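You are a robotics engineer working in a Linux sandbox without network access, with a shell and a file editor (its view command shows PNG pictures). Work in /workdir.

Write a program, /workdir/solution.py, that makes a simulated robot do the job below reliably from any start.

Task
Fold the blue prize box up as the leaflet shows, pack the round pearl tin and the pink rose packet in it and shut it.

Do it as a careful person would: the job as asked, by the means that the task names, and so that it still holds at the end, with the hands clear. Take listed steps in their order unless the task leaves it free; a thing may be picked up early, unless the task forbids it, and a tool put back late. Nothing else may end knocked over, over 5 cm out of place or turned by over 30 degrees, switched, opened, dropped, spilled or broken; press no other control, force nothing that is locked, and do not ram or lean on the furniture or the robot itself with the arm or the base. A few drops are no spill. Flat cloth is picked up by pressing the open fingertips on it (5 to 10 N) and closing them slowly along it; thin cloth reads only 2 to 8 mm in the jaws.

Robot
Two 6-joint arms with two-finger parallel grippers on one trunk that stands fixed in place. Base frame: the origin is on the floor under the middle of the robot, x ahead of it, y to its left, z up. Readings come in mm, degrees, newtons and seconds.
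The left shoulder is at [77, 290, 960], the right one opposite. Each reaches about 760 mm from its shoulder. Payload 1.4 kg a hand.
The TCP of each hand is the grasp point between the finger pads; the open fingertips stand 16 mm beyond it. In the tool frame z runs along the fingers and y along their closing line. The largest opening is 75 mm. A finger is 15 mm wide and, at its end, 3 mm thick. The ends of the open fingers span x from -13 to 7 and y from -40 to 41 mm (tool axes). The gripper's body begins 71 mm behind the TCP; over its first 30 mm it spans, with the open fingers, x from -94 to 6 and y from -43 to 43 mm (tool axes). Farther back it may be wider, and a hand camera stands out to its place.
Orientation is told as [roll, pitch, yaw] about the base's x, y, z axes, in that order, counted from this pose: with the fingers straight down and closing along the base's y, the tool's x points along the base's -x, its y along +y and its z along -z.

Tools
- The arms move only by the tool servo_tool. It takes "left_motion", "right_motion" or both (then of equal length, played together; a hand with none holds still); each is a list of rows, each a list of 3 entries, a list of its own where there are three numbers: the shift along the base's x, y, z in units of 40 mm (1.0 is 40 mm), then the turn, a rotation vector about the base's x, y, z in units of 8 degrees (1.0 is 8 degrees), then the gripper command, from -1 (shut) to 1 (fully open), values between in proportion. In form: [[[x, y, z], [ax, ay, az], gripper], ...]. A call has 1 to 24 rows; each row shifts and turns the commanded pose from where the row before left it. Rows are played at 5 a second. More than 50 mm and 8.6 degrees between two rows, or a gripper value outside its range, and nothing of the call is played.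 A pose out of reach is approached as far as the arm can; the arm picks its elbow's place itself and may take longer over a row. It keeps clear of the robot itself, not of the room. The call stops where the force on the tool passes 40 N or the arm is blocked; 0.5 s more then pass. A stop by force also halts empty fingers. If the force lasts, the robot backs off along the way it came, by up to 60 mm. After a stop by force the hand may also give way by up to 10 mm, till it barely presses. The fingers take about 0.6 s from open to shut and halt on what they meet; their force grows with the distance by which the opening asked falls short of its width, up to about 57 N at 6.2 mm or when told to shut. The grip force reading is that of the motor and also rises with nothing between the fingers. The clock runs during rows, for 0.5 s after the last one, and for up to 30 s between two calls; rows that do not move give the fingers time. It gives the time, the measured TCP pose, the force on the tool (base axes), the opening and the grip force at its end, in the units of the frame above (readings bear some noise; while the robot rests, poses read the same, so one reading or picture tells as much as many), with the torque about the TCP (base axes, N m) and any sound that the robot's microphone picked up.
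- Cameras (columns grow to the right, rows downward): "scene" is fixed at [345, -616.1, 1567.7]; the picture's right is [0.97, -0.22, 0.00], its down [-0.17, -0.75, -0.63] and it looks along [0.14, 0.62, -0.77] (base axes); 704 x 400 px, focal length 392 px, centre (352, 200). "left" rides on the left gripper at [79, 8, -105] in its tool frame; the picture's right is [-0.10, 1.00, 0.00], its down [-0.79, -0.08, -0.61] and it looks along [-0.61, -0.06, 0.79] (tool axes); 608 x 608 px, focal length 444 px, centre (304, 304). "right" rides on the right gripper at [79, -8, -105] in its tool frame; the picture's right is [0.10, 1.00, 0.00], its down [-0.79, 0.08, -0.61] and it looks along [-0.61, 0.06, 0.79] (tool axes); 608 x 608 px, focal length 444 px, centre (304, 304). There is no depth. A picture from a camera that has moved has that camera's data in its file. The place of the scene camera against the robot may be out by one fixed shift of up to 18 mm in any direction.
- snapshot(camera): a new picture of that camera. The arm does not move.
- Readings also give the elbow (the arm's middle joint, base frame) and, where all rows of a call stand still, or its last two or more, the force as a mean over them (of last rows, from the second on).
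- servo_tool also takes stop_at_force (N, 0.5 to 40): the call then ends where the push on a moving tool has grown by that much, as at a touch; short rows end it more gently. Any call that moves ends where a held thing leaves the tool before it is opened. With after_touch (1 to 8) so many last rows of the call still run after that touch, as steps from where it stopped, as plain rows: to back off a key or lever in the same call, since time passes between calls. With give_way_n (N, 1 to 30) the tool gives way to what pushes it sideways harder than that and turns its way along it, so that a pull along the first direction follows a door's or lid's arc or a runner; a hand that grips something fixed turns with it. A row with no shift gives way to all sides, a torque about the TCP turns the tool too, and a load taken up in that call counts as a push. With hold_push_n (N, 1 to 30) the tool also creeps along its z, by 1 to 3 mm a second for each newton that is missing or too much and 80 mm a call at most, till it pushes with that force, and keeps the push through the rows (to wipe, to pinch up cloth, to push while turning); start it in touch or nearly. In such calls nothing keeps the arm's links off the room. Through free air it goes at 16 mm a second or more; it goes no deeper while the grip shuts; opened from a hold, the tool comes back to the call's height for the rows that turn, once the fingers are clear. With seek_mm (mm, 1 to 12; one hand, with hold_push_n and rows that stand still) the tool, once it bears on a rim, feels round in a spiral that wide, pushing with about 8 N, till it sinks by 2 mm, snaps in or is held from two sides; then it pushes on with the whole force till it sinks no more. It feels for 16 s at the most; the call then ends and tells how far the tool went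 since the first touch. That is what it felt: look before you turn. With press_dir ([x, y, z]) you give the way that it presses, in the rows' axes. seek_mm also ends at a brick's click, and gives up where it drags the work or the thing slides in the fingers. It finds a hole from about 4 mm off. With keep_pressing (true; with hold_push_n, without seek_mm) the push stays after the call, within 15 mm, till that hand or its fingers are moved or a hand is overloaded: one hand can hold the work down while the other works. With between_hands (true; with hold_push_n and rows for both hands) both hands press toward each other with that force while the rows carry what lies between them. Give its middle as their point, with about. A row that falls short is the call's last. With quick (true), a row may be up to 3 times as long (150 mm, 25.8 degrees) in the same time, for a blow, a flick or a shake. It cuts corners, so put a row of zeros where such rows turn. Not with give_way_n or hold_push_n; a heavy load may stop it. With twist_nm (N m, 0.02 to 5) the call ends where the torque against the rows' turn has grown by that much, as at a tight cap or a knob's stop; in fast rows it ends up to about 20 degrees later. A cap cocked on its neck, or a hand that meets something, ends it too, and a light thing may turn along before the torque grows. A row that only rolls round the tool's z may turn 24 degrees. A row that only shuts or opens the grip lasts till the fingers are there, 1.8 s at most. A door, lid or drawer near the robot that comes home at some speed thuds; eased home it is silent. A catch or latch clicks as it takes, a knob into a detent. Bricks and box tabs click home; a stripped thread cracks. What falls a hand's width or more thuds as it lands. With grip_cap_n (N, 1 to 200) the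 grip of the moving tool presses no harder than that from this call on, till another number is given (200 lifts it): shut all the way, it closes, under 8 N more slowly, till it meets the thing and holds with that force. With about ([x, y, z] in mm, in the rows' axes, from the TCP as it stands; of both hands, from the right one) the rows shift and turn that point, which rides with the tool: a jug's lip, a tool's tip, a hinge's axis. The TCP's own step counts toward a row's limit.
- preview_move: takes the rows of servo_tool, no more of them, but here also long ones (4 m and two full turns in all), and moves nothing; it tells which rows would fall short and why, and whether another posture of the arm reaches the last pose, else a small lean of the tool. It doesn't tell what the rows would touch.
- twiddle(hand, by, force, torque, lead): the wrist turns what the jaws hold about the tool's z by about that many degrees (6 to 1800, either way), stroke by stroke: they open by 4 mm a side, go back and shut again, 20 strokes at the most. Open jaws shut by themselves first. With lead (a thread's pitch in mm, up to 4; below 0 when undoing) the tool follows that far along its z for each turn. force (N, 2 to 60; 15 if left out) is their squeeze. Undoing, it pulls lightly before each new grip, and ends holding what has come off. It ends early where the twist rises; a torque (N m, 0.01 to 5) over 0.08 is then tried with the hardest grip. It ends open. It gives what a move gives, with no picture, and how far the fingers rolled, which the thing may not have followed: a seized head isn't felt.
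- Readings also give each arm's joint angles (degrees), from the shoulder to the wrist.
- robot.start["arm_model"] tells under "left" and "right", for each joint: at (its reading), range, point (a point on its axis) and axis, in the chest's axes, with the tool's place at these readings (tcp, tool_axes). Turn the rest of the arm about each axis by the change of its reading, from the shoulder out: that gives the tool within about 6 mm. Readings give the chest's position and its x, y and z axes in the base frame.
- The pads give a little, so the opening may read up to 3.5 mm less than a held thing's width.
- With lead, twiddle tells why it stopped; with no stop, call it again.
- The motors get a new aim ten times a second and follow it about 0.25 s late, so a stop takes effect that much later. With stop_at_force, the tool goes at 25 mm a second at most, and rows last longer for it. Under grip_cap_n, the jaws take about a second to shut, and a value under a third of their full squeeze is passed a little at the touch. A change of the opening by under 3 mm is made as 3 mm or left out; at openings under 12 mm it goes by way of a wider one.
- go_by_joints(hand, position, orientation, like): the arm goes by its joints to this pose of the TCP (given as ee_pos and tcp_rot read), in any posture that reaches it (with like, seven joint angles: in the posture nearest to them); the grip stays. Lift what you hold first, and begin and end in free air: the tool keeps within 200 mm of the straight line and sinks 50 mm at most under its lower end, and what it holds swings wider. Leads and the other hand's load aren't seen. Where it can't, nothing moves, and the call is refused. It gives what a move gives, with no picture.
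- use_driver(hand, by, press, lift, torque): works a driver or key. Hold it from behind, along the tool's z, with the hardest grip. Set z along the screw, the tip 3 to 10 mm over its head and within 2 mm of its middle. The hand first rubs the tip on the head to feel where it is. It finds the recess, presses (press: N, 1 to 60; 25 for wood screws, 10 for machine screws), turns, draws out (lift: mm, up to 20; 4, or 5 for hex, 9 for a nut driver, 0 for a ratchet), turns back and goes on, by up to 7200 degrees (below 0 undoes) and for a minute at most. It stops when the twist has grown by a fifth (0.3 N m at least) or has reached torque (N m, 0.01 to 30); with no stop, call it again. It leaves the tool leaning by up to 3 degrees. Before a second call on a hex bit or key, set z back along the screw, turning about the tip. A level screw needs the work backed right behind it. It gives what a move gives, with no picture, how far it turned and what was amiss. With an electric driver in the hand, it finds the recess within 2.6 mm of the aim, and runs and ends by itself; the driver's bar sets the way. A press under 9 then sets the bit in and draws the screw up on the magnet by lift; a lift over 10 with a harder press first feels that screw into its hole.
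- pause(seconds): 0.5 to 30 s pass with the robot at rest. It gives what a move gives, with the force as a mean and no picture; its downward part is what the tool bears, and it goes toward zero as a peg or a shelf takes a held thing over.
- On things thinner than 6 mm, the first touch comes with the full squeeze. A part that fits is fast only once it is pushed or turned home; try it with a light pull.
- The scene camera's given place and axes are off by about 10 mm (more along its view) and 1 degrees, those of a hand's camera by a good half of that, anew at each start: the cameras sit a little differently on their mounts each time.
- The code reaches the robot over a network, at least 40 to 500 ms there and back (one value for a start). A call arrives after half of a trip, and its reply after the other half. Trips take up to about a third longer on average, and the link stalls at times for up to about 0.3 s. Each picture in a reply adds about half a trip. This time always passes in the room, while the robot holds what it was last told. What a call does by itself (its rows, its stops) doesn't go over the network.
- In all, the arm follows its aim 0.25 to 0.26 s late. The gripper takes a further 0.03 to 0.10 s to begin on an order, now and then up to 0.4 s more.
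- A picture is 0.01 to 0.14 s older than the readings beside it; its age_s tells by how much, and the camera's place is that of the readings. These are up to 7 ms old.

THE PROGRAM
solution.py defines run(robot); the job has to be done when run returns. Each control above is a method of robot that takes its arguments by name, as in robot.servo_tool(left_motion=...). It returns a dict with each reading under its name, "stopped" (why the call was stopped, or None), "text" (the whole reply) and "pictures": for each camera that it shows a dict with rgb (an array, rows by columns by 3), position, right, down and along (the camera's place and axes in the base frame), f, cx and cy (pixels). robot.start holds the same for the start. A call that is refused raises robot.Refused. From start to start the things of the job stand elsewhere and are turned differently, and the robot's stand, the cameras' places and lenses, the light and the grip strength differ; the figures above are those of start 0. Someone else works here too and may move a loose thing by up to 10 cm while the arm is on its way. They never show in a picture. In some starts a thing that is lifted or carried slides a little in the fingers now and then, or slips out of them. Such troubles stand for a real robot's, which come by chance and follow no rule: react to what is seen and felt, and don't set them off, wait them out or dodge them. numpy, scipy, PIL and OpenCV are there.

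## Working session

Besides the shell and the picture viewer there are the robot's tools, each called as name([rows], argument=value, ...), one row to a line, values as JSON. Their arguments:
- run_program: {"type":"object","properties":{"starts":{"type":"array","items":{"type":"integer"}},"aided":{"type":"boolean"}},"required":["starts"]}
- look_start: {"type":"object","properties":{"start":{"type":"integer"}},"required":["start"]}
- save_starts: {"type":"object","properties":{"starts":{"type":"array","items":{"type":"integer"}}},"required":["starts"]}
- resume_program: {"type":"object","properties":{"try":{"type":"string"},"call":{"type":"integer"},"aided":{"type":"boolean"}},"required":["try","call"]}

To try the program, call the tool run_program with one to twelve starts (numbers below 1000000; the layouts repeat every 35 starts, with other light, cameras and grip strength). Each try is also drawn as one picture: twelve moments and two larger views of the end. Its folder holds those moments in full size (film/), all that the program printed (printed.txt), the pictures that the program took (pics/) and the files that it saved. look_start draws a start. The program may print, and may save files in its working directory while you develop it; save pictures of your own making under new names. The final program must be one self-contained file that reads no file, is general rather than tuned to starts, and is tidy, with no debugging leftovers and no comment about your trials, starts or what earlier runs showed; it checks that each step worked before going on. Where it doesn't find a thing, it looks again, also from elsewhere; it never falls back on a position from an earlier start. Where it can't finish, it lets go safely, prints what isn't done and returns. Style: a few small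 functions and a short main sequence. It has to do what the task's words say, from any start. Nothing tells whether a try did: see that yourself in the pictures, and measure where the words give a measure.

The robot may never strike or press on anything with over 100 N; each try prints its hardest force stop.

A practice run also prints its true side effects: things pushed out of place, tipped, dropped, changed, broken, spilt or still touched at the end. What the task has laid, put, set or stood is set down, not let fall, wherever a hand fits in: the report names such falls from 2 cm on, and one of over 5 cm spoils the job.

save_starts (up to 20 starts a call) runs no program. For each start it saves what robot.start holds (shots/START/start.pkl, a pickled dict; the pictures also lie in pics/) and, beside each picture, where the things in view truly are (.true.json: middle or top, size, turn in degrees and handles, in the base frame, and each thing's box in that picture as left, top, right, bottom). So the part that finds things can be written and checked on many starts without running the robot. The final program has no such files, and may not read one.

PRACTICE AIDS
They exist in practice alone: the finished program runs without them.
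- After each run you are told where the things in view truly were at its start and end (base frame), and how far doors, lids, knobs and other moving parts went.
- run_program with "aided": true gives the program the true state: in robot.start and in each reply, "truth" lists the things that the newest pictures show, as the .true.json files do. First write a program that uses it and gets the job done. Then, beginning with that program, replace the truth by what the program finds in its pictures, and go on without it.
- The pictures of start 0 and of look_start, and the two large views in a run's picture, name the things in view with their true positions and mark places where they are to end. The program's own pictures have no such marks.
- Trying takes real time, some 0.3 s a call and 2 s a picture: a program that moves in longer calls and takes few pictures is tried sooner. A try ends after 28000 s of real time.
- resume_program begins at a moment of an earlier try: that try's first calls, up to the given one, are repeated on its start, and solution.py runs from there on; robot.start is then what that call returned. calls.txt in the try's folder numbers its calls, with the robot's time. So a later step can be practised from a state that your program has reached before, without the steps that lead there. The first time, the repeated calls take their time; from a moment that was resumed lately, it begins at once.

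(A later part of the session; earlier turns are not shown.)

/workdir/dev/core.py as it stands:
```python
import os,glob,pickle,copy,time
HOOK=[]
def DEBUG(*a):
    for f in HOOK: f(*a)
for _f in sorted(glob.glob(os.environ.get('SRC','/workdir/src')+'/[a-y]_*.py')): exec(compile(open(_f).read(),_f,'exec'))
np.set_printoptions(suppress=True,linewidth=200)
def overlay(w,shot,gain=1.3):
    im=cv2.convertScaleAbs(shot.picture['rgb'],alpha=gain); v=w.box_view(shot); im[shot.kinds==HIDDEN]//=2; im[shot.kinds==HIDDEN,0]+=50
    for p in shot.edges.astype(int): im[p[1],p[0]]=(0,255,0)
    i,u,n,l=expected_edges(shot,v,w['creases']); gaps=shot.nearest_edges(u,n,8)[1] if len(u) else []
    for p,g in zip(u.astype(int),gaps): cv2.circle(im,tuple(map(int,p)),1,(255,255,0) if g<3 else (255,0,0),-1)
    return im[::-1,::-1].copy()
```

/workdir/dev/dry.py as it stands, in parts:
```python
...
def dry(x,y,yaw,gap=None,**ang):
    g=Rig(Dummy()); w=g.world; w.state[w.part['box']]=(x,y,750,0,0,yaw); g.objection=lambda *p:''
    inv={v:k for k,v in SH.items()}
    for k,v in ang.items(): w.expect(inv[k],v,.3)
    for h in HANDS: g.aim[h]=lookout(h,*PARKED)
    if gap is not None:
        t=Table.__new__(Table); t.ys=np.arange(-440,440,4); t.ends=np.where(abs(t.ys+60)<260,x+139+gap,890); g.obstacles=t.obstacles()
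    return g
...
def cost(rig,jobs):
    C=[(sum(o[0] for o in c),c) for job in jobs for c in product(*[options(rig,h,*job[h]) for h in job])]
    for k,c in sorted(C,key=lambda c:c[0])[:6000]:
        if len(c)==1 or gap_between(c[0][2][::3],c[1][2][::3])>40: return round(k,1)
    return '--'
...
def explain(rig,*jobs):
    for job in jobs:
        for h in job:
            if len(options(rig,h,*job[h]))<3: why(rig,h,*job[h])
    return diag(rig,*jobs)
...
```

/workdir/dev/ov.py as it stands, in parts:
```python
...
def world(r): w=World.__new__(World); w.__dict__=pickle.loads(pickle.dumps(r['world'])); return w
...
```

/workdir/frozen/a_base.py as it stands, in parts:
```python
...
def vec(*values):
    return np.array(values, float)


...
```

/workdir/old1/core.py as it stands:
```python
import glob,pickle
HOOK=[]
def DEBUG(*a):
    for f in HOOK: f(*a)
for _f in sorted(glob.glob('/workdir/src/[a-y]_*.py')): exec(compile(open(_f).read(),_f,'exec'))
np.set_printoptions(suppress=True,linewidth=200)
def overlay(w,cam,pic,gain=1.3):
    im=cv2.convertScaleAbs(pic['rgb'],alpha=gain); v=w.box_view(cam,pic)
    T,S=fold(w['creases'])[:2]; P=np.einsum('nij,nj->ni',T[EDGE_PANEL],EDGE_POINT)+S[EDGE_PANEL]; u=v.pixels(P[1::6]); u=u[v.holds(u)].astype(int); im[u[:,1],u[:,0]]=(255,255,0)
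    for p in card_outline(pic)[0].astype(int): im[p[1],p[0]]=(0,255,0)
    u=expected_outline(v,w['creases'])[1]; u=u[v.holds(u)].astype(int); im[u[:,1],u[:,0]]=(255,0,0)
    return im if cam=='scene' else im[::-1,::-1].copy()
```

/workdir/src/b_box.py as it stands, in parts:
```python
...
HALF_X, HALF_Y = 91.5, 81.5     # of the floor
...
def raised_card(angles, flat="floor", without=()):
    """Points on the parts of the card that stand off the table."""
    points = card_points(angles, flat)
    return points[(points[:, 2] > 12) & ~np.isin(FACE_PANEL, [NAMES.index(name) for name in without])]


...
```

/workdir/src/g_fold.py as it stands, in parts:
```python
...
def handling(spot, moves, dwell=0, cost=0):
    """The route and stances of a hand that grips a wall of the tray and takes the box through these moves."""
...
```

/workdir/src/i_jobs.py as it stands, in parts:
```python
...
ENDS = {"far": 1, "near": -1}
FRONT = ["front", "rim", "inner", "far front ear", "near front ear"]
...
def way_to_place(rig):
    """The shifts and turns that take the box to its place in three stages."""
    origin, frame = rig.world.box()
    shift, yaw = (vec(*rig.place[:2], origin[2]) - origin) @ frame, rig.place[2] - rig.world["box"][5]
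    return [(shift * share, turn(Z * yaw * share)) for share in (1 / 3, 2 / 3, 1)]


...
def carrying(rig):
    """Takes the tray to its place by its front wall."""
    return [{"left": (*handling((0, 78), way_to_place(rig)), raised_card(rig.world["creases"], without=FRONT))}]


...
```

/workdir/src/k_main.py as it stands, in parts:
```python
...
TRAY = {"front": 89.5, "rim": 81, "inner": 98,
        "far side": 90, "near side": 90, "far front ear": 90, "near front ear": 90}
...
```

View /workdir/pics/a.png

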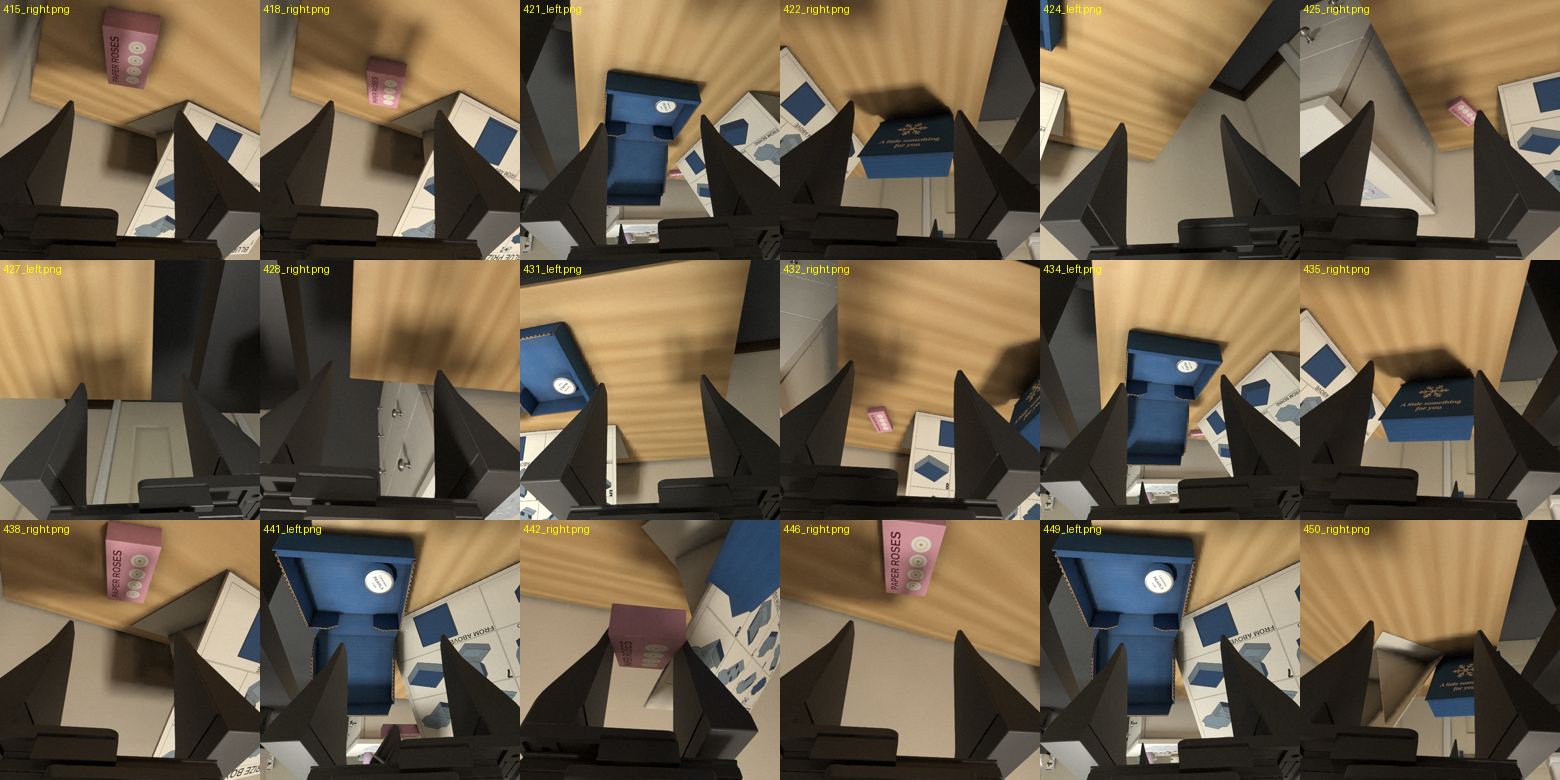

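```bash
cd /workdir; cat src/f_plan.py; grep -n "def handling" -A22 src/g_fold.py; grep -n "def stances" -A16 src/*.py; cat dev/dry.py
```

```text
# ---------------------------------------------------------------- choosing how to hold the hands

BEAM = vec(-100, -450, 800), vec(152, 450, 855)     # corners of the beam that carries the arms
ARM_GAP = 30
APPROACH = 4        # number of aims on a hand's way through free air
PARKED = 350, 300, 210, 0, -20, -72
MOST_LEAD = 110     # the robot calls an arm blocked when its command leads it by much more


def aim_angles(hand, aim):
    return joint_angles(hand, aim.tip - aim.axes @ TIP, aim.axes)[0]


def arm_balls(hand, angles, opening):
    """Centres and radii of balls that fill an arm, the fingers first."""
    directions, points, (position, axes) = joint_lines(hand, angles)
    rods = [((1.5, side * (opening / 2 + 1), 13, 3), (x, side * (opening / 2 + 12), -62, 12))
            for side in (1, -1) for x in (-6, -38, -70)]
    rods += [((x, -32, -80, 13), (x, 32, -80, 13)) for x in (-8, -44, -80)]
    rods += [((-44, 0, -105, 30), (-44, 0, -170, 30)), ((-20, 0, -118, 6), (87, 8 * HANDS[hand], -115, 17))]
    rods = np.array(rods)
    rods[..., :3] = rods[..., :3] @ axes.T + position
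    motor = directions[4] * HANDS[hand]
    links = [(points[4] + 30 * motor, points[4] + 62 * motor), (points[3], points[4] + 45 * motor),
             (points[3] - 12 * directions[3], points[3] + 12 * directions[3]), (points[3], points[2])]
    rods = np.r_[rods, np.insert(links, 3, 34, axis=2)]
    return np.linspace(rods[:, 0], rods[:, 1], 7, axis=1).reshape(-1, 4)


def gap_between(balls, others):
    return np.min(cdist(balls[:, :3], others[:, :3]) - balls[:, 3:] - others[:, 3], initial=99)


def body_gap(hand, balls):
    centres, radii = balls[:-14, :3], balls[:-14, 3]
    return min(np.min(np.linalg.norm(centres - np.clip(centres, *BEAM), axis=1) - radii) - 4,
               np.min(np.linalg.norm((centres - arm_root(hand))[:, :2], axis=1) - radii) - 75)


def stances(ahead, backs, asides, spins):
    """Ways to hold a hand, with their costs: the camera side faces ahead, then the hand is spun and leant.
    The first lean of each list is the best one."""
    upright = np.c_[ahead, np.cross(-Z, ahead), -Z]
    return [(((back - backs[0]) / 15) ** 2 + ((aside - asides[0]) / 20) ** 2,
             turn(np.cross(ahead, Z) * back) @ turn(ahead * aside) @ turn(Z * spin) @ upright)
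            for back, aside, spin in product(backs, asides, spins)]


def by_joints(hand, start, end, count):
    """Aims on the way from one aim to another when every joint turns evenly."""
    way = np.linspace(aim_angles(hand, start), aim_angles(hand, end), count + 1)[1:]
    evenly = np.linspace((start.tip[2], start.opening), (end.tip[2], end.opening), count + 1)[1:]
    poses = [joint_lines(hand, angles)[2] for angles in way]
    return [Aim((*(position + axes @ TIP)[:2], height), axes, opening)
            for (position, axes), (height, opening) in zip(poses, evenly)]


def above(aim, height=85):
    return aim.but(Z * max(height - aim.tip[2], 15), push=0 * Z)


def lookout(hand, x, y, height, roll, pitch, yaw):
    """A pose for the left hand in the base frame, or its mirror image for the right."""
    side = HANDS[hand]
    return Aim((x, y * side, TABLE + height), tool_axes(roll * side, pitch, yaw * side), 75)


def fits(rig, hand, path, card):
    """What it costs an arm to follow a path and the balls that it sweeps; None if it cannot."""
    box = rig.world.box()
    aims = [aim.placed(*box) for aim in path[:2:-2] + path[2::-1] + [above(path[0])]]
    swept, spare = [], 99
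    for aim in aims + by_joints(hand, aims[-1], lookout(hand, *PARKED), 9)[:5]:
        angles = aim_angles(hand, aim)
        pushing = angles + give_per_newton(hand, angles) @ aim.push
        spare = min(spare, *(np.minimum(angles, pushing) - JOINT_MIN), *(JOINT_MAX - np.maximum(angles, pushing)))
        if spare < 4:
            return None
        balls = arm_balls(hand, angles, aim.opening)
        spare = min(spare, body_gap(hand, balls),
                    2 * np.min(card.query(balls[:, :3], distance_upper_bound=90)[0] - balls[:, 3]),
                    np.min((balls[:, 2] - balls[:, 3])[balls[:, 3] > 11]) - box[0][2] - 10)
        swept.append(balls)
        if aim.push.any():
            swept.append(arm_balls(hand, pushing, aim.opening) - (0, 0, 0, 12))
            lead = np.linalg.norm(joint_lines(hand, pushing)[2][0] + aim.axes @ TIP - aim.tip)
            spare = min(spare, body_gap(hand, swept[-1]) - 18, (MOST_LEAD - lead) / 2)
        if spare < 4:
            return None
    return 12 / spare, np.concatenate(swept)


def options(rig, hand, route, choices, card):
    """The paths that a hand can follow clear of the card, cheapest first. route gives the path for a stance.
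    Once a step has failed twice, the costs are shuffled a little, so that other stances get their turn."""
    origin, frame = rig.world.box()
    card = cKDTree(np.r_[card @ frame.T + origin, rig.obstacles])
    found, dice = [], np.random.default_rng(rig.tries)
    for cost, axes in choices:
        path = route(axes)
        fit = fits(rig, hand, path, card)
        if fit:
            found.append((cost + fit[0] + dice.random() * (rig.tries > 1), path, fit[1]))
    return sorted(found, key=lambda option: option[0])


def approach(rig, hand, aim):
    """Aims that take a hand through free air to this one."""
    return [rig.in_box(step) for step in by_joints(hand, rig.aim[hand], aim.placed(*rig.world.box()), APPROACH)]


def letting_go(aim, opening):
    return [aim.but(push=0 * Z, opening=opening, rows=4), above(aim.but(opening=opening))]


def let_go(rig, openings):
    """Relaxes the hands where they are, opens them this wide and lifts them."""
    for _ in range(3):
        if rig.move({hand: letting_go(rig.state(hand), opening) for hand, opening in openings.items()}):
            return


def whole_paths(rig, paths):
    """The paths with their ways in and out; a hand that is done first stays till the other is."""
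    length = max(map(len, paths.values()))
    return {hand: approach(rig, hand, above(path[0])) + [path[0].but(12 * Z), path[0].but(rows=3)] + path[1:]
            + [path[-1].but()] * (length - len(path)) + letting_go(path[-1], max(aim.opening for aim in path))
            for hand, path in paths.items()}


def plan(rig, *jobs):
    """The cheapest paths for one of these jobs. A job gives, for each hand that takes part, a route and stances."""
    choices = [(sum(option[0] for option in chosen), job, chosen) for job in jobs
               for chosen in product(*[options(rig, hand, *job[hand]) for hand in job])]
    resting = {hand: arm_balls(hand, aim_angles(hand, aim), aim.opening) for hand, aim in rig.aim.items()}
    for margin in (9, 0):
        gap, refused = ARM_GAP, []
        for _, job, chosen in sorted(choices, key=lambda choice: choice[0])[:6000]:
            _, paths, swept = zip(*chosen)
            left, right = {**resting, **dict(zip(job, swept))}.values()
            if (not any(path in refused for path in paths)
                    and gap_between(left[::3], right[::3]) > gap < gap_between(left, right)):
                whole = whole_paths(rig, dict(zip(job, paths)))
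                objection = rig.objection(whole, margin)
                if not objection:
                    return whole
                if "other arm" in objection:
                    gap = max(gap + 2, gap_between(left, right) - 5)
                else:
                    refused += [path for hand, path in zip(job, paths) if hand in objection]
    raise Failed("the hands cannot get at it")


def bracing(hold, step):
    """The force with which a hand holds the card against the other one's push."""
    return *(-0.8 * step.push[:2] * hold.push.any()), hold.push[2]


def drift(rig, hand, aim):
    """The shift and turn on the table by which a hand, and with it the wall that it grips, has left its aim."""
    state = rig.state(hand)
    normal, wanted = state.axes[:, 1] * (1, 1, 0), aim.axes[:, 1] * (1, 1, 0)
    frame = turn(np.degrees(np.cross(wanted, normal)))
    return (state.tip - frame @ aim.tip) * (1, 1, 0), frame


def drag(rig, paths):
    """Takes hands that move the box along their paths, pulling on till they are there; tells whether they are."""
    moved = rig.move(paths, pace=12)
    for _ in range(3):
        lags = {hand: (path[-1].tip - rig.state(hand).tip) * (1, 1, 0) for hand, path in paths.items()}
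        DEBUG(rig, list(paths)[0], 'lag ' + ' '.join('(%.0f,%.0f)' % tuple(lag[:2]) for lag in lags.values()), paths)
        if moved and 4 < max(map(np.linalg.norm, lags.values())) < 45:
            moved = rig.move({hand: [rig.in_box(rig.aim[hand]).but(lag, rows=3)] for hand, lag in lags.items()})
    return moved


def follow(rig, paths):
    """Takes hands that fold the card along their paths; False as soon as a finger slips off or is held up."""
    lead, *helpers = sorted(paths, key=lambda hand: -sum(aim.way is not None for aim in paths[hand]))
    first, extra, offset = 0, 0 * Z, 0 * Z
    shifted = regripped = 0 * Z, np.eye(3)
    for k, aim in enumerate(paths[lead]):
        if aim.way is None and aim.feel is None and k + 1 < len(paths[lead]):
            continue
        way, feel = (0 * Z if direction is None else direction for direction in (aim.way, aim.feel))
        for again in range(3):
            stage = {lead: [step.placed(*shifted).but(offset, push=step.push + extra * step.push.any(),
                                                      rows=2 if again else step.rows)
                            for step in paths[lead][first:k + 1]]}
            for hand in helpers:
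                regripped = shifted if paths[hand][k].opening else regripped
                holds = [hold.placed(*regripped) for hold in paths[hand][first:]]
                stage[hand] = [hold.but(push=bracing(hold, step), rows=1 if again else hold.rows)
                               if way.any() or feel.any() else hold for hold, step in zip(holds, stage[lead])]
            moved, first = rig.move(stage, pace=40) or "held thing" in rig.reading["text"], k
            for hand in helpers:
                if paths[hand][0].opening > paths[hand][k].opening == 0:
                    shifted = drift(rig, hand, paths[hand][k])
            miss = aim.placed(*shifted).tip + offset - rig.state(lead).tip
            DEBUG(rig, lead, '%d x(%.1f,%.1f,%.1f) m(%.0f,%.0f,%.0f)' % (k, *extra, *miss) + (' d(%.0f,%.0f,%.1f)' % (*shifted[0][:2], turn_vector(shifted[1])[2]) if shifted[0].any() else ''), paths)
            if moved and rig.reading["stopped"]:
                continue
            extra = np.clip(extra + 0.08 * miss * way.any(), -4, 4)
            if not moved or miss @ way < 5 or np.linalg.norm(miss) > 30:
                break
        if not moved or miss @ way > 12 or miss @ feel < -16 or np.linalg.norm(miss) > 30:
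            return False
        first, offset = k + 1, offset - feel * np.clip(miss @ feel, -6, 2)
    return True


def carry_out(rig, paths, play=follow):
    """Plays a plan if the hovering hands see the box where it was, and lets go; tells whether all went as planned."""
    if not (rig.move({hand: path[:APPROACH] for hand, path in paths.items()}, pace=40, rest=1)
            and still_there(rig, paths)):
        return False
    done = play(rig, {hand: path[APPROACH:-2] for hand, path in paths.items()})
    let_go(rig, {hand: path[-1].opening for hand, path in paths.items()})
    return done


def travel(rig, aims):
    for _ in range(3):
        if rig.move({hand: approach(rig, hand, aim) for hand, aim in aims.items()}, pace=40, rest=1):
            return
        let_go(rig, dict.fromkeys(aims, 75))
    raise Failed("an arm was held up on its way")


def park(rig, pose=PARKED):
    """Takes both hands to a lookout. One that stays off its commanded pose there has lost track of it."""
    travel(rig, {hand: rig.in_box(lookout(hand, *pose)) for hand in HANDS})
    for hand in HANDS:
        if np.linalg.norm(rig.command[hand][0] - rig.read(hand)[0]) > 6:
            DEBUG(rig, 'step', 'RESYNC %s %s' % (hand, (rig.command[hand][0] - rig.read(hand)[0]).round(1)))
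            rig.stay(hand)


181:def handling(spot, moves, dwell=0, cost=0):
182-    """The route and stances of a hand that grips a wall of the tray and takes the box through these moves."""
183-    def route(axes):
184-        place = Aim((*spot, 22), axes, 45)
185-        shut = place.but(opening=0, rows=5)
186-        path = [place, shut] + [shut.placed(*move) for move in moves]
187-        path[len(path) // 2].rows += dwell
188-        return path
189-    choices = stances(-Y if abs(spot[0]) > 80 else X, (15, 5, -5, -15, 27, 35, 42), [0], (0, 180))
190-    return route, [(cost + extra, axes) for extra, axes in choices]
191-
192-
src/f_plan.py:40:def stances(ahead, backs, asides, spins):
src/f_plan.py-41-    """Ways to hold a hand, with their costs: the camera side faces ahead, then the hand is spun and leant.
src/f_plan.py-42-    The first lean of each list is the best one."""
src/f_plan.py-43-    upright = np.c_[ahead, np.cross(-Z, ahead), -Z]
src/f_plan.py-44-    return [(((back - backs[0]) / 15) ** 2 + ((aside - asides[0]) / 20) ** 2,
src/f_plan.py-45-             turn(np.cross(ahead, Z) * back) @ turn(ahead * aside) @ turn(Z * spin) @ upright)
src/f_plan.py-46-            for back, aside, spin in product(backs, asides, spins)]
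src/f_plan.py-47-
src/f_plan.py-48-
src/f_plan.py-49-def by_joints(hand, start, end, count):
src/f_plan.py-50-    """Aims on the way from one aim to another when every joint turns evenly."""
src/f_plan.py-51-    way = np.linspace(aim_angles(hand, start), aim_angles(hand, end), count + 1)[1:]
src/f_plan.py-52-    evenly = np.linspace((start.tip[2], start.opening), (end.tip[2], end.opening), count + 1)[1:]
src/f_plan.py-53-    poses = [joint_lines(hand, angles)[2] for angles in way]
src/f_plan.py-54-    return [Aim((*(position + axes @ TIP)[:2], height), axes, opening)
src/f_plan.py-55-            for (position, axes), (height, opening) in zip(poses, evenly)]
src/f_plan.py-56-
from lab import *
import lab,sys
lab.LOG=sys.stdout
START=pickle.load(open('/workdir/shots/15/start.pkl','rb'))
class Dummy: start=START
def dry(x,y,yaw,gap=None,**ang):
    g=Rig(Dummy()); w=g.world; w.state[w.part['box']]=(x,y,750,0,0,yaw); g.objection=lambda *p:''
    inv={v:k for k,v in SH.items()}
    for k,v in ang.items(): w.expect(inv[k],v,.3)
    for h in HANDS: g.aim[h]=lookout(h,*PARKED)
    if gap is not None:
        t=Table.__new__(Table); t.ys=np.arange(-440,440,4); t.ends=np.where(abs(t.ys+60)<260,x+139+gap,890); g.obstacles=t.obstacles()
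    return g
def diag(rig,*jobs):
    out=[]
    for job in jobs:
        L=[options(rig,h,*job[h]) for h in job]; s=' '.join(f'{h[0]}:{len(l)}' for h,l in zip(job,L))
        if len(L)==2 and all(L):
            C=sorted(product(*L),key=lambda c:c[0][0]+c[1][0])[:2500]; G=np.array([gap_between(c[0][2][::3],c[1][2][::3]) for c in C]); s+=f' maxgap {G.max():.0f}'
            for c,gp in zip(C,G):
                if gp>45: s+=f' cost {c[0][0]+c[1][0]:.1f} '+' | '.join(rpy(o[1][0].axes).replace('lean','').replace(' yaw ','') for o in c); break
        elif all(L): s+=' '+rpy(L[0][0][1][0].axes)
        out.append(s)
    return ' || '.join(out)
def cost(rig,jobs):
    C=[(sum(o[0] for o in c),c) for job in jobs for c in product(*[options(rig,h,*job[h]) for h in job])]
    for k,c in sorted(C,key=lambda c:c[0])[:6000]:
        if len(c)==1 or gap_between(c[0][2][::3],c[1][2][::3])>40: return round(k,1)
    return '--'
def why(rig,hand,route,choices,card,top=2):
    box=rig.world.box(); tree=cKDTree(np.r_[card@box[1].T+box[0],rig.obstacles]); R=[]
    for c,axes in choices:
        path=route(axes); aims=[a.placed(*box) for a in path+[above(path[0])]]; aims+=by_joints(hand,aims[-1],lookout(hand,*PARKED),9)[:5]; M={}
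        def put(k,v,i): M[k]=min(M.get(k,(99,0)),(round(v),i))
        for i,a in enumerate(aims):
            q=aim_angles(hand,a); p=q+give_per_newton(hand,q)@a.push; b=arm_balls(hand,q,a.opening)
            for j in range(6): put(f'q{j+1}',min(min(q[j],p[j])-JOINT_MIN[j],JOINT_MAX[j]-max(q[j],p[j])),i)
            put('body',body_gap(hand,b),i); put('card',2*np.min(tree.query(b[:,:3])[0]-b[:,3]),i); put('table',np.min((b[:,2]-b[:,3])[b[:,3]>11])-760,i)
            if a.push.any(): put('cbody',body_gap(hand,arm_balls(hand,p,a.opening))-6,i); put('lead',(MOST_LEAD-np.linalg.norm(joint_lines(hand,p)[2][0]+a.axes@TIP-a.tip))/2,i)
        R.append((sorted((v,k) for k,v in M.items())[:3],rpy(axes)))
    for r in sorted(R,reverse=True)[:top]: print('   ',hand,r[1],' '.join(f'{k}={v[0]}@{v[1]}' for v,k in r[0]))
def explain(rig,*jobs):
    for job in jobs:
        for h in job:
            if len(options(rig,h,*job[h]))<3: why(rig,h,*job[h])
    return diag(rig,*jobs)
UP=dict(FS=86,NS=86); EARS=dict(FS=89,NS=89,FFE=90,NFE=90,FBE=88,NBE=88); TRAY=dict(EARS,front=90,rim=81,inner=98); WINGS=dict(TRAY,FW=93,NW=93)
A={'tFhook':({},lambda w:side_tilt(w,'far')),'tFpry':({},lambda w:side_tilt(w,'far')),'tNpry':({},lambda w:side_tilt(w,'near')),'tN2':(dict(FS=11),lambda w:side_tilt(w,'near')),'tF2':(dict(NS=11),lambda w:side_tilt(w,'far')),
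 'sF':(dict(FS=11),lambda w:side_fold(w,'far',None)),'sNhook':(dict(FS=86),lambda w:side_fold(w,'near',10)),'sN':(dict(FS=86,NS=11),lambda w:side_fold(w,'near',None)),
 **{SH[e]:(UP,partial(ear_fold,ear=e)) for e in NAMES if 'ear' in e.split()},'roll':(EARS,front_roll)}
B={'tFW':(TRAY,lambda w:wing_tilt(w,'far')),'tNW':(TRAY,lambda w:wing_tilt(w,'near')),'FW':(dict(TRAY,FW=14),lambda w:wing_fold(w,'far',None)),'NWhook':(dict(TRAY,FW=93),lambda w:wing_fold(w,'near',10)),'NW':(dict(TRAY,FW=93,NW=14),lambda w:wing_fold(w,'near',None)),
 'tB':(WINGS,back_tilt),'flap':(dict(WINGS,back=14),flap_fold),'back':(dict(WINGS,back=14,flap=70),back_fold),'shut':(dict(WINGS,back=44,lid=13,flap=70),lid_shut)}
```

```bash
cd /workdir; cat src/j_pack.py
```

```text
# ---------------------------------------------------------------- the tin and the packet

INSIDE = vec(-82, -72), vec(82, 66)         # corners of the floor that wings and flap leave free
IN_BOX = {"pearl tin": [(42, 25), (-42, 25), (45, -30), (-45, -30)],
          "rose packet": [(-8, -32, 0), (-30, -10, 135), (-38, -3, 90), (8, -32, 0), (38, -3, 90), (0, 28, 0)]}


def outline_of(gift, pose):
    return GIFTS[gift].ring(1, 0, 1) @ turn(Z * pose[2]).T + (*pose[:2], TABLE)


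def find_gift(rig, gift, shots):
    """Where a gift lies, as these shots show it or more from other places."""
    def possible(places):
        gaps = [np.hypot(*(places - pose).T[:2]) - 30 for name, pose in rig.gifts.items() if name != gift]
        return np.min([rig.table.room(places, 40), *gaps], axis=0) > 10
    looks, middle = GIFTS[gift], vec(480, np.mean(rig.table.ys), 0)
    for place in (None, *CORNER_LOOKOUTS, *HIGH_LOOKOUTS[:2], *SPARE_LOOKOUTS):
        shots = shots + shots_from(rig, place) if place else shots
        pose, score = rig.world.search(shots, looks.contrast, middle, (276, 456), looks.yaws, possible=possible)
        DEBUG(rig, 'gift', (gift, pose, score))
        if score > 0.69:
            return pose
    if score < 0.5:
        raise Failed(f"the {gift} is not to be seen")
    return pose


def gift_below(rig, gift, hand, pose):
    """Where exactly a gift lies, if the hand that hovers over this pose sees it there."""
    looks, shots = GIFTS[gift], [rig.shot(hand)]
    pose, score = rig.world.search(shots, looks.contrast, pose, (24, 24), looks.yaws / 8, 6)
    pose = rig.world.search(shots, looks.solid, pose, (18, 18), looks.yaws / 15, 6)[0]
    DEBUG(rig, 'gift', (gift, pose, score))
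    return pose if score > 0.55 else None


def is_packed(rig, gift):
    origin, frame = rig.world.box()
    outline = ((outline_of(gift, rig.gifts[gift]) - origin) @ frame)[:, :2]
    return np.all((outline > INSIDE[0]) & (outline < INSIDE[1]))


def moving_gift(rig, gift, hand, pose, target, spin):
    """The job of taking a gift from a pose to a place in the base frame, turned by spin."""
    origin, frame = rig.world.box()
    start, end = (vec((*pose[:2], TABLE), (*target, TABLE)) - origin) @ frame
    others = [(outline_of(name, place) - origin) @ frame for name, place in rig.gifts.items() if name != gift]
    card = np.concatenate([raised_card(rig.world["creases"]), *others])
    shares = np.linspace(0, 1, 11)
    gaps = cdist(card[:, :2], (start + np.outer(shares, end - start))[:, :2]) - GIFTS[gift].radius - 15
    heights = np.max(card[:, 2:] - 2 * np.maximum(gaps, 0), axis=0, initial=0) + 15

    def route(axes):
        low, shut = (Aim(start + Z * (np.abs(axes[2]) @ (4.5, half, 1)), axes, opening)
                     for half, opening in ((39, 75), (25, 0)))
        way = [shut.but((end - start) * share + height * Z, axes=turn(Z * spin * share) @ axes)
               for share, height in zip(shares, heights)]
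        down = way[-1].but((CARD - heights[-1]) * Z, rows=3)
        free = down.but(low.tip - shut.tip, opening=64, rows=4)
        return [low.but(-55 * axes[:, 2]), low.but(8 * Z, rows=3), low.but(push=-Z, rows=3),
                shut.but(push=-Z, rows=6), *way, down.but(7 * Z),
                down, free, free.but(55 * Z), above(free.but(55 * Z), np.max(card[:, 2]) + 5)]

    def stretch(axes):
        return max(55 - aim_angles(hand, above(Aim(start, axes)).placed(origin, frame))[2], 0) / 6
    inward = unit((arm_root(hand) - origin - frame @ start) * (1, 1, 0)) @ frame
    lengthwise = turn(Z * pose[2])[:, 0] @ frame
    aheads = ([turn(Z * yaw) @ inward for yaw in (0, 40, -40, 80, -80)] if gift == "pearl tin"
              else [lengthwise, -lengthwise])
    choices = [(cost + (spin / 90) ** 2 + (axes[2, 1] * 8) ** 2 + stretch(axes) ** 2, axes) for ahead in aheads
               for cost, axes in stances(ahead, (0, 12, -12, -24, -36, -48), (0, 7, -7, 13, -13), [0])]
    return {hand: (route, choices, card)}


def carry_gift(rig, hand, way, release):
    """Carries a gripped gift along a way and sets it down.
    If the hand is held up or sees that the box has moved, it takes the gift back."""
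    def holds():
        return 36 < rig.state(hand).opening < 58
    legs = way[1:-3], way[-3:-1], way[-1:]
    if all(holds() and rig.go(hand, *leg, rest=1) and still_there(rig, HANDS) for leg in legs):
        if rig.go(hand, *release):
            return
    elif holds():
        reached = np.argmin([np.linalg.norm(aim.tip - rig.state(hand).tip) for aim in way])
        rig.go(hand, *way[reached::-1])
    let_go(rig, {hand: 75})


def move_gift(rig, gift, targets, **changes):
    """One try at taking a gift to the first of these targets (x, y and maybe yaw) that suits a hand.
    If need be it is gripped askew, and the jaws turn it straight."""
    pose = rig.gifts[gift]
    hands = sorted(HANDS, key=lambda hand: -HANDS[hand] * pose[1])
    for gap, target, skew, hand in product((10, 30), targets, (0, 25, -25), hands):
        rig.obstacles = rig.table.obstacles(gap)
        spins = (target[2] - pose[2] - skew) % 180 - vec(0, 180) if len(target) > 2 else (0, 40, -40)
        with suppress(Failed):
            path = plan(rig, *[moving_gift(rig, gift, hand, pose + skew * Z, target[:2], spin) for spin in spins])[hand]
            break
    else:
        raise Failed(f"the hands cannot get at the {gift}")
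    rig.go(hand, *path[:APPROACH], pace=40, rest=1)
    seen = gift_below(rig, gift, hand, pose)
    if seen is not None:
        shift = vec(*(seen - pose)[:2], 0) @ rig.world.box()[1]
        rig.go(hand, *[aim.but(shift, rows=aim.rows) for aim in path[APPROACH + 1:APPROACH + 5]], grip_cap_n=20)
        DEBUG(rig, hand, 'grip', {})
        carry_gift(rig, hand, path[APPROACH + 4:-6], path[-6:-3])
        tip, across = rig.aim[hand].tip, rig.aim[hand].axes[:, 1]
        seen = gift_below(rig, gift, hand, vec(*tip[:2], np.degrees(np.arctan2(-across[0], across[1]))))
    rig.go(hand, above(rig.in_box(rig.aim[hand]), path[-1].tip[2]), grip_cap_n=200)
    shots = look(rig, changes)
    rig.gifts[gift] = find_gift(rig, gift, shots) if seen is None else seen


def pack(rig, gift):
    """One try at packing a gift; if it slips, it may weigh the open lid down.
    A gift that was in the box before goes where the box goes, and is looked for if it is not seen there."""
    before, packed = rig.world.state[BOX_POSE], [name for name in GIFTS if is_packed(rig, name)]
    targets = [(before + turn(Z * before[2]) @ vec(*spot, 0)[:3])[:len(spot)] for spot in IN_BOX[gift]]
    others = np.concatenate([outline_of(name, pose) for name, pose in rig.gifts.items() if name != gift])
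    move_gift(rig, gift, [target for target in targets if cdist(outline_of(gift, (*target, 0)), others).min() > 9],
              back=0 if rig.world.angle("back") > 22 else 44, lid=11)
    bring_box(rig, slack=20)
    for name in packed:
        shots, now = look(rig), rig.world.state[BOX_POSE]
        rig.gifts[name] = now + turn(Z * (now[2] - before[2])) @ (rig.gifts[name] - before)
        if rig.world.search(shots, GIFTS[name].contrast, rig.gifts[name], (18, 18), [0], 6)[1] < 0.36:
            rig.gifts[name] = find_gift(rig, name, shots)


def working_zone(rig, first=0):
    """Points that the card covers now, on its way to where it is folded and there; the first poses are left out."""
    pulled_in = np.maximum(rig.place, (rig.table.edge + BORNE, 0, 0))
    stops = rig.world.state[BOX_POSE], rig.place, pulled_in, pulled_in + 20 * Y, rig.place + 20 * Y
    poses = [pose for start, end in zip(stops, stops[1:]) for pose in np.linspace(start, end, 4)][first:]
    return cKDTree(np.concatenate([FACE_POINT @ turn(Z * yaw).T + (x, y, TABLE + 18) for x, y, yaw in poses]))


def is_aside(rig, gift):
    return working_zone(rig, first=1).query(outline_of(gift, rig.gifts[gift]))[0].min() > 18


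def put_aside(rig, gift):
    pose, radius = rig.gifts[gift], GIFTS[gift].radius
    spots = grid(np.arange(max(rig.table.edge + radius + 20, 280), 620, 15), rig.table.ys[::4], [TABLE + 20])
    others = [(*place[:2], TABLE) for name, place in rig.gifts.items() if name != gift]
    spare = np.min([rig.table.room(spots, -20) - 20, working_zone(rig).query(spots)[0] - 35,
                    cdist(spots, others)[:, 0] - 90], axis=0)
    reach = cdist(spots[:, :2], [arm_root(hand)[:2] for hand in HANDS]).min(axis=1)
    costs = (np.linalg.norm(spots[:, :2] - pose[:2], axis=1) + 3 * np.maximum(reach - 480, 0)
             + 30 * np.maximum(radius - spare, 0))
    move_gift(rig, gift, spots[np.argsort(costs)[:24:4], :2])
```

```bash
cd /workdir/dev; cat lab.py | head -30; timeout 550 python - <<'EOF'
from dry import *
LID=dict(WINGS,back=46,lid=12,flap=69)
g=dry(303,199,10,**LID); g.place=vec(390,80,0)
print(explain(g,*carrying(g)))
for name,ang in (('TRAY',TRAY),('LID',LID)):
    for px in (360,390,430):
        print(name,px)
        for dx in (-120,-80,-40,0,40,80,120):
            row=[]
            for dy in (-130,-65,0,65,130):
                cell=[]
                for yaw in (-20,0,20):
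                    g=dry(px+dx,80+dy,yaw,**ang); g.place=vec(px,80,0)
                    cell.append(str(cost(g,carrying(g))).rjust(4))
                row.append(''.join(cell))
            print(str(dx).rjust(5),' | '.join(row))
EOF
```

```text
from core import *
LOG=open('log.txt','w')
def log(*a): print(*[np.round(x,1) if isinstance(x,(np.ndarray,float)) else x for x in a],file=LOG,flush=True)
TN={'front':'front wall','rim':'wall top','inner':'inner wall','back':'back wall','lid':'lid','flap':'lid flap'}
SH={n:''.join(w[0] for w in n.split()).upper() if ' ' in n else n for n in NAMES}
RIG=[]
_init=Rig.__init__
def _i(s,robot): RIG[:]=[s]; _init(s,robot)
Rig.__init__=_i
def slim(r): return {k:v for k,v in r.items() if k not in('pictures','truth')}
class Spy:
    """wraps the robot: counts calls, keeps truth and pictures"""
    def __init__(s,robot): s.r=robot; s.start=robot.start; s.Refused=robot.Refused; s.n=0; s.T={}; s.note(robot.start); Spy.me=s; s.t0=time.time()
    def note(s,r):
        for t in r.get('truth',[]): s.T[t['name']]=t
        s.seen={t['name'] for t in r.get('truth',[])}
    def __getattr__(s,name):
        def call(**k):
            r=getattr(s.r,name)(**k); s.n+=1; s.note(r); g=RIG[0]
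            if name=='snapshot':
                with open('rec.pkl','ab') as f: pickle.dump(dict(cam=k['camera'],n=s.n,pic=r['pictures'][k['camera']],truth=dict(s.T),seen=s.seen,mirrored=isinstance(g.robot,Mirrored),rig={k:v for k,v in g.__dict__.items() if k not in('robot','reading')},reading=slim(g.reading)),f)
            elif name=='preview_move':
                if 'fall short' in r['text']: log('   ?',r['text'].replace(' hand would fall short','').replace('the arm would meet ','').split('; short')[0][:90])
            else:
                for h in HANDS:
                    F=np.linalg.norm(r[h+'_wrist_force'])
                    if F>30: log('   F',s.n,h,np.round(r[h+'_wrist_force']))
                extra=[l.replace('out of reach, approached as far as the arm can','OOR') for l in r['text'].split('\n') if not any(l.startswith(x) for x in('stops so far','time_s','left_','right_','chest','left joints','right joints'))]
                if extra: log('   !',s.n,extra)
            return r
    left lean(-15,-0) yaw -0 card=1@4 body=9@0 q3=27@0
    left lean(-5,-0) yaw -0 card=-4@4 q4=30@10 body=36@0
l:0
TRAY 360
 -120  0.9 1.1 1.1 |  0.9 1.1 1.1 |  0.9 1.1 1.1 |  1.2 1.2 2.0 |  0.9 2.6 5.8
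  -80  0.4 0.9 1.1 |  0.4 0.9 1.1 |  0.4  -- 2.2 |  2.0  --  -- |  6.0  --  --
  -40  0.4 0.4 0.8 |  0.4 0.4 0.8 |  0.4 0.4 0.8 |  0.3 0.3 0.8 |  0.4 0.4 0.8
    0  0.4 0.4 0.4 |  0.4 0.4 0.4 |  0.4 0.4 0.4 |  0.4 0.4 0.4 |  0.4 0.3 0.4
   40  0.4 0.4 0.4 |  0.4 0.4 0.4 |  0.4 0.4 0.4 |  0.4 0.4 0.4 |  0.4 0.4 0.4
   80  0.4 0.4 0.4 |  0.4 0.4 0.4 |  3.0 1.4 0.4 |  1.8 1.5 0.7 |   -- 1.3 6.7
  120  1.0 0.5 0.4 |  0.4 0.4 0.4 |  0.4 0.9 0.4 |  1.2 0.8 1.8 |  3.3 0.9 0.4
TRAY 390
 -120  0.5 0.9 1.1 |  0.5 0.9 1.1 |  0.5 0.9 1.1 |  1.2 0.9 1.1 |  0.5 1.0 2.3
  -80  0.4 0.5 0.9 |  0.4 0.5 0.9 |  0.3  -- 2.2 |  1.4  --  -- |  6.0  --  --
  -40  0.4 0.4 0.4 |  0.4 0.4 0.4 |  0.4 0.4 0.7 |  0.4 0.3 0.4 |  0.4 0.3 0.5
    0  0.4 0.4 0.4 |  0.4 0.4 0.4 |  0.4 0.4 0.4 |  0.4 0.4 0.4 |  0.4 0.4 0.4
   40  0.4 0.4 0.4 |  0.4 0.4 0.4 |  0.4 0.4 0.4 |  0.4 0.4 0.4 |  0.4 0.4 0.4
   80  0.8 0.4 0.4 |  0.4 0.4 0.4 |  3.0 1.4 0.4 |  1.8 1.5 0.7 |   -- 1.3 6.7
  120  1.1 1.0 0.7 |  1.0 0.4 0.4 |  0.4 0.9 0.4 |  1.2 0.8 1.8 |  3.3 0.9 0.4
TRAY 430
 -120  0.4 0.5 0.9 |  0.4 0.5 1.0 |  0.3 0.5 0.9 |  1.2 0.5 0.8 |  0.3 0.5 1.9
  -80  0.4 0.4 0.4 |  0.4 0.4 0.4 |  0.4 2.0 2.2 |  1.4 2.5 2.7 |  6.0 2.7  --
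  -40  0.4 0.4 0.4 |  0.4 0.4 0.4 |  0.4 0.4 0.7 |  0.4 0.4 0.4 |  0.4 0.4 0.5
    0  0.4 0.4 0.4 |  0.4 0.4 0.4 |  0.4 0.4 0.4 |  0.4 0.4 0.4 |  0.4 0.4 0.4
   40  0.8 0.4 0.4 |  0.4 0.4 0.4 |  0.4 0.4 0.4 |  0.4 0.4 0.4 |  0.4 0.4 0.4
   80  1.1 1.0 0.7 |  1.0 0.4 0.4 |  3.0 1.4 0.4 |  2.4 1.5 0.7 |   -- 1.3  --
  120  2.2 1.3 1.3 |  1.1 1.0 0.7 |  1.0 0.9 0.4 |  1.2 0.8 1.8 |  3.3 0.9 0.4
LID 360
 -120  0.9 1.1 1.1 |  0.9 1.1 1.1 |  0.9 1.1 1.1 |  1.2 1.2 2.0 |  0.9 2.6 5.8
  -80  0.4 0.9 1.1 |  0.4 0.9 1.1 |  0.4  -- 2.2 |  2.0  --  -- |  6.0  --  --
  -40  0.4 0.4 0.8 |  0.4 0.4 0.8 |  0.4 0.4 0.8 |  0.3 0.3 0.8 |  0.4 0.4 0.8
    0  0.4 0.4 0.4 |  0.4 0.4 0.4 |  0.4 0.4 0.4 |  0.4 0.4 0.4 |  0.4 0.3 0.4
   40  0.4 0.4 0.4 |  0.4 0.4 0.4 |  0.4 0.4 0.4 |  0.4 0.4 0.4 |  0.4 0.4 0.4
   80  0.4 0.4 0.4 |  0.4 0.4 0.4 |  3.0 1.4 0.4 |  1.8 1.5 0.7 |   -- 1.3 6.7
  120  1.0 0.5 0.4 |  0.4 0.4 0.4 |  0.4 0.9 0.4 |  1.2 0.8 1.8 |  5.9 0.9 0.4
LID 390
 -120  0.5 0.9 1.1 |  0.5 0.9 1.1 |  0.5 0.9 1.1 |  1.2 0.9 1.1 |  0.5 1.0 3.5
  -80  0.4 0.5 0.9 |  0.4 0.5 0.9 |  0.3  -- 2.2 |  1.4  --  -- |  6.0  --  --
  -40  0.4 0.4 0.4 |  0.4 0.4 0.4 |  0.4 0.4 0.7 |  0.4 0.3 0.4 |  0.4 0.3 0.5
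    0  0.4 0.4 0.4 |  0.4 0.4 0.4 |  0.4 0.4 0.4 |  0.4 0.4 0.4 |  0.4 0.4 0.4
   40  0.4 0.4 0.4 |  0.4 0.4 0.4 |  0.4 0.4 0.4 |  0.4 0.4 0.4 |  0.4 0.4 0.4
   80  0.8 0.4 0.4 |  0.4 0.4 0.4 |  3.0 1.4 0.4 |  1.8 1.5 0.7 |   -- 1.3 6.7
  120  1.1 1.0 0.7 |  1.0 0.4 0.4 |  0.4 0.9 0.4 |  1.2 0.8 1.8 |  5.9 0.9 0.4
LID 430
 -120  0.4 0.5 0.9 |  0.4 0.5 1.0 |  0.3 0.5 0.9 |  1.2 0.5 0.8 |  0.3 0.5 3.5
  -80  0.4 0.4 0.4 |  0.4 0.4 0.4 |  0.4 2.0 2.2 |  1.4 2.5 2.7 |  6.0 2.7  --
  -40  0.4 0.4 0.4 |  0.4 0.4 0.4 |  0.4 0.4 0.7 |  0.4 0.4 0.4 |  0.4 0.4 0.5
    0  0.4 0.4 0.4 |  0.4 0.4 0.4 |  0.4 0.4 0.4 |  0.4 0.4 0.4 |  0.4 0.4 0.4
   40  0.8 0.4 0.4 |  0.4 0.4 0.4 |  0.4 0.4 0.4 |  0.4 0.4 0.4 |  0.4 0.4 0.4
   80  1.1 1.0 0.7 |  1.0 0.4 0.4 |  3.0 1.4 0.4 |  2.4 1.5 0.7 |   -- 1.3  --
  120  2.2 1.3 1.3 |  1.1 1.0 0.7 |  1.0 0.9 0.4 |  1.2 0.8 1.8 |  5.9 0.9 0.4
```

```bash
cd /workdir/dev; nproc; cat > t_carry.py <<'EOF'
from dry import *
from multiprocessing import Pool
LID=dict(WINGS,back=46,lid=12,flap=69)
def alts(g):
    m=way_to_place(g); cr=g.world['creases']
    J=[[{"left":(*handling((x,78),m),raised_card(cr,without=FRONT))}] for x in (0,35,-35)]
    J+=[[{"left":(*handling((HALF_X*f,-10),m),raised_card(cr,without=[e+' side']))}] for e,f in ENDS.items()]
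    return J
def f(a):
    x,y,yaw=a
    g=dry(x,y,yaw,**LID); g.place=vec(390,80,0)
    return a,[cost(g,j) for j in alts(g)]
if __name__=='__main__':
    P=list(product(range(250,531,20),range(-70,251,40),(-30,-15,0,15,30)))
    R=Pool(4).map(f,P)
    bad=[r for r in R if r[1][0]=='--' or r[1][0]>4]
    print(len(R),len(bad))
    for r in bad: print(r)
EOF
timeout 570 python t_carry.py
```

```text
2
675 82
((250, -30, 30), ['--', np.float64(1.3), np.float64(3.3), np.float64(0.4), '--'])
((250, 10, 30), ['--', np.float64(2.6), np.float64(3.3), np.float64(0.4), '--'])
((250, 210, 30), [np.float64(6.2), '--', '--', np.float64(2.6), '--'])
((250, 250, 30), ['--', '--', '--', np.float64(6.1), '--'])
((270, -30, 30), ['--', np.float64(2.8), np.float64(1.2), np.float64(0.4), '--'])
((270, 130, -30), [np.float64(6.1), np.float64(0.6), np.float64(0.8), np.float64(0.4), '--'])
((270, 170, 30), [np.float64(6.2), '--', '--', np.float64(3.0), '--'])
((270, 210, 30), ['--', '--', '--', np.float64(4.0), '--'])
((270, 250, 15), [np.float64(6.2), np.float64(1.9), '--', np.float64(1.3), '--'])
((270, 250, 30), ['--', '--', '--', '--', '--'])
((290, 130, -15), ['--', np.float64(0.9), np.float64(1.1), np.float64(0.4), '--'])
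((290, 170, -30), ['--', np.float64(0.9), np.float64(0.6), np.float64(0.4), '--'])
((290, 170, 15), [np.float64(5.9), np.float64(1.3), np.float64(1.4), np.float64(0.9), '--'])
((290, 170, 30), ['--', np.float64(1.1), np.float64(1.4), '--', '--'])
((290, 210, 15), ['--', np.float64(2.5), '--', np.float64(1.1), '--'])
((290, 210, 30), ['--', '--', '--', '--', '--'])
((290, 250, 15), ['--', '--', '--', np.float64(1.3), '--'])
((290, 250, 30), ['--', '--', '--', '--', '--'])
((310, 90, 0), ['--', np.float64(0.6), np.float64(0.9), np.float64(0.4), np.float64(0.8)])
((310, 90, 15), [np.float64(6.0), np.float64(1.3), np.float64(1.6), np.float64(0.4), np.float64(0.6)])
((310, 130, 0), ['--', np.float64(0.7), np.float64(0.9), np.float64(0.4), np.float64(0.8)])
((310, 130, 15), ['--', np.float64(0.7), np.float64(1.0), np.float64(0.7), np.float64(0.6)])
((310, 130, 30), ['--', np.float64(0.7), np.float64(1.1), np.float64(4.2), np.float64(0.7)])
((310, 170, 0), ['--', np.float64(0.6), np.float64(0.9), np.float64(0.4), np.float64(4.7)])
((310, 170, 15), ['--', np.float64(1.5), np.float64(1.0), np.float64(1.7), np.float64(3.2)])
((310, 210, -30), [np.float64(7.0), np.float64(1.0), np.float64(0.8), np.float64(0.6), '--'])
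((310, 210, -15), ['--', np.float64(1.0), np.float64(0.6), np.float64(0.4), '--'])
((310, 210, 0), ['--', np.float64(0.7), np.float64(0.9), np.float64(0.9), '--'])
((310, 210, 15), ['--', np.float64(4.7), '--', np.float64(1.3), '--'])
((310, 210, 30), ['--', '--', np.float64(1.8), '--', '--'])
((310, 250, 0), [np.float64(5.7), np.float64(2.4), '--', np.float64(1.1), '--'])
((310, 250, 15), ['--', '--', '--', np.float64(2.4), '--'])
((310, 250, 30), ['--', '--', '--', '--', '--'])
((330, 50, 15), ['--', np.float64(0.6), np.float64(0.9), np.float64(0.4), np.float64(0.4)])
((330, 90, 15), ['--', np.float64(0.9), np.float64(0.9), np.float64(0.5), np.float64(0.4)])
((330, 90, 30), ['--', np.float64(0.7), np.float64(1.1), np.float64(2.2), np.float64(0.4)])
((330, 250, -15), ['--', np.float64(0.6), '--', np.float64(0.6), '--'])
((330, 250, 15), ['--', '--', '--', '--', '--'])
((330, 250, 30), ['--', '--', '--', '--', '--'])
((350, 50, 30), ['--', np.float64(0.8), np.float64(1.1), np.float64(0.4), np.float64(0.4)])
((350, 250, -15), ['--', np.float64(4.0), '--', np.float64(1.0), '--'])
((350, 250, 15), ['--', '--', np.float64(0.9), '--', '--'])
((350, 250, 30), ['--', '--', '--', '--', np.float64(2.1)])
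((370, 250, -30), ['--', '--', '--', np.float64(1.0), '--'])
((370, 250, -15), ['--', '--', np.float64(2.0), np.float64(1.3), '--'])
((390, 250, -30), ['--', np.float64(2.6), np.float64(3.8), np.float64(1.0), '--'])
((390, 250, 30), ['--', np.float64(1.4), np.float64(2.3), '--', np.float64(0.4)])
((410, 250, -30), ['--', '--', '--', np.float64(1.1), '--'])
((410, 250, 15), ['--', np.float64(1.1), '--', '--', np.float64(1.0)])
((430, 50, -30), ['--', np.float64(0.4), np.float64(0.8), '--', np.float64(0.4)])
((430, 250, -30), ['--', '--', '--', np.float64(2.1), '--'])
((430, 250, -15), ['--', np.float64(1.6), '--', '--', '--'])
((430, 250, 15), ['--', np.float64(1.3), '--', '--', np.float64(1.0)])
((430, 250, 30), ['--', '--', np.float64(1.4), '--', np.float64(0.4)])
((450, 90, -30), ['--', np.float64(0.4), np.float64(1.1), '--', np.float64(1.9)])
((450, 250, -30), ['--', np.float64(1.9), '--', '--', '--'])
((450, 250, -15), ['--', np.float64(2.9), '--', '--', '--'])
((450, 250, 15), ['--', '--', np.float64(1.2), '--', np.float64(0.6)])
((470, 90, -15), ['--', np.float64(0.4), np.float64(0.4), '--', np.float64(0.4)])
((470, 130, -30), ['--', np.float64(0.4), np.float64(1.4), '--', '--'])
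((470, 130, -15), [np.float64(4.2), np.float64(0.4), np.float64(1.2), '--', np.float64(0.7)])
((470, 210, -30), ['--', np.float64(0.9), '--', '--', '--'])
((470, 210, -15), ['--', np.float64(0.6), np.float64(5.5), '--', np.float64(5.2)])
((470, 210, 15), ['--', np.float64(0.4), np.float64(0.5), '--', np.float64(0.4)])
((470, 210, 30), ['--', np.float64(0.4), np.float64(0.4), '--', np.float64(0.4)])
((470, 250, -30), ['--', '--', '--', '--', '--'])
((470, 250, -15), ['--', '--', '--', '--', '--'])
((470, 250, 0), ['--', np.float64(1.6), np.float64(2.9), '--', np.float64(1.1)])
((490, 130, 15), [np.float64(4.6), np.float64(0.4), np.float64(0.6), np.float64(2.2), np.float64(0.4)])
((490, 170, -15), ['--', np.float64(0.4), np.float64(0.4), '--', np.float64(1.0)])
((490, 170, 30), ['--', np.float64(0.4), np.float64(0.7), '--', np.float64(0.4)])
((490, 210, -15), ['--', np.float64(2.7), np.float64(1.2), '--', np.float64(1.3)])
((490, 250, -30), ['--', '--', '--', '--', '--'])
((490, 250, -15), ['--', '--', np.float64(6.0), '--', np.float64(4.5)])
((490, 250, 0), [np.float64(4.2), np.float64(3.4), np.float64(1.7), '--', np.float64(1.1)])
((510, 130, 30), ['--', np.float64(0.4), np.float64(0.4), np.float64(1.5), np.float64(0.4)])
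((510, 170, -30), ['--', np.float64(1.5), np.float64(0.8), '--', '--'])
((510, 210, -30), ['--', '--', '--', '--', '--'])
((510, 250, -30), ['--', '--', '--', '--', '--'])
((510, 250, -15), ['--', '--', np.float64(4.5), '--', np.float64(1.8)])
((530, 210, -30), ['--', '--', '--', '--', '--'])
((530, 250, -30), ['--', '--', '--', '--', '--'])
```

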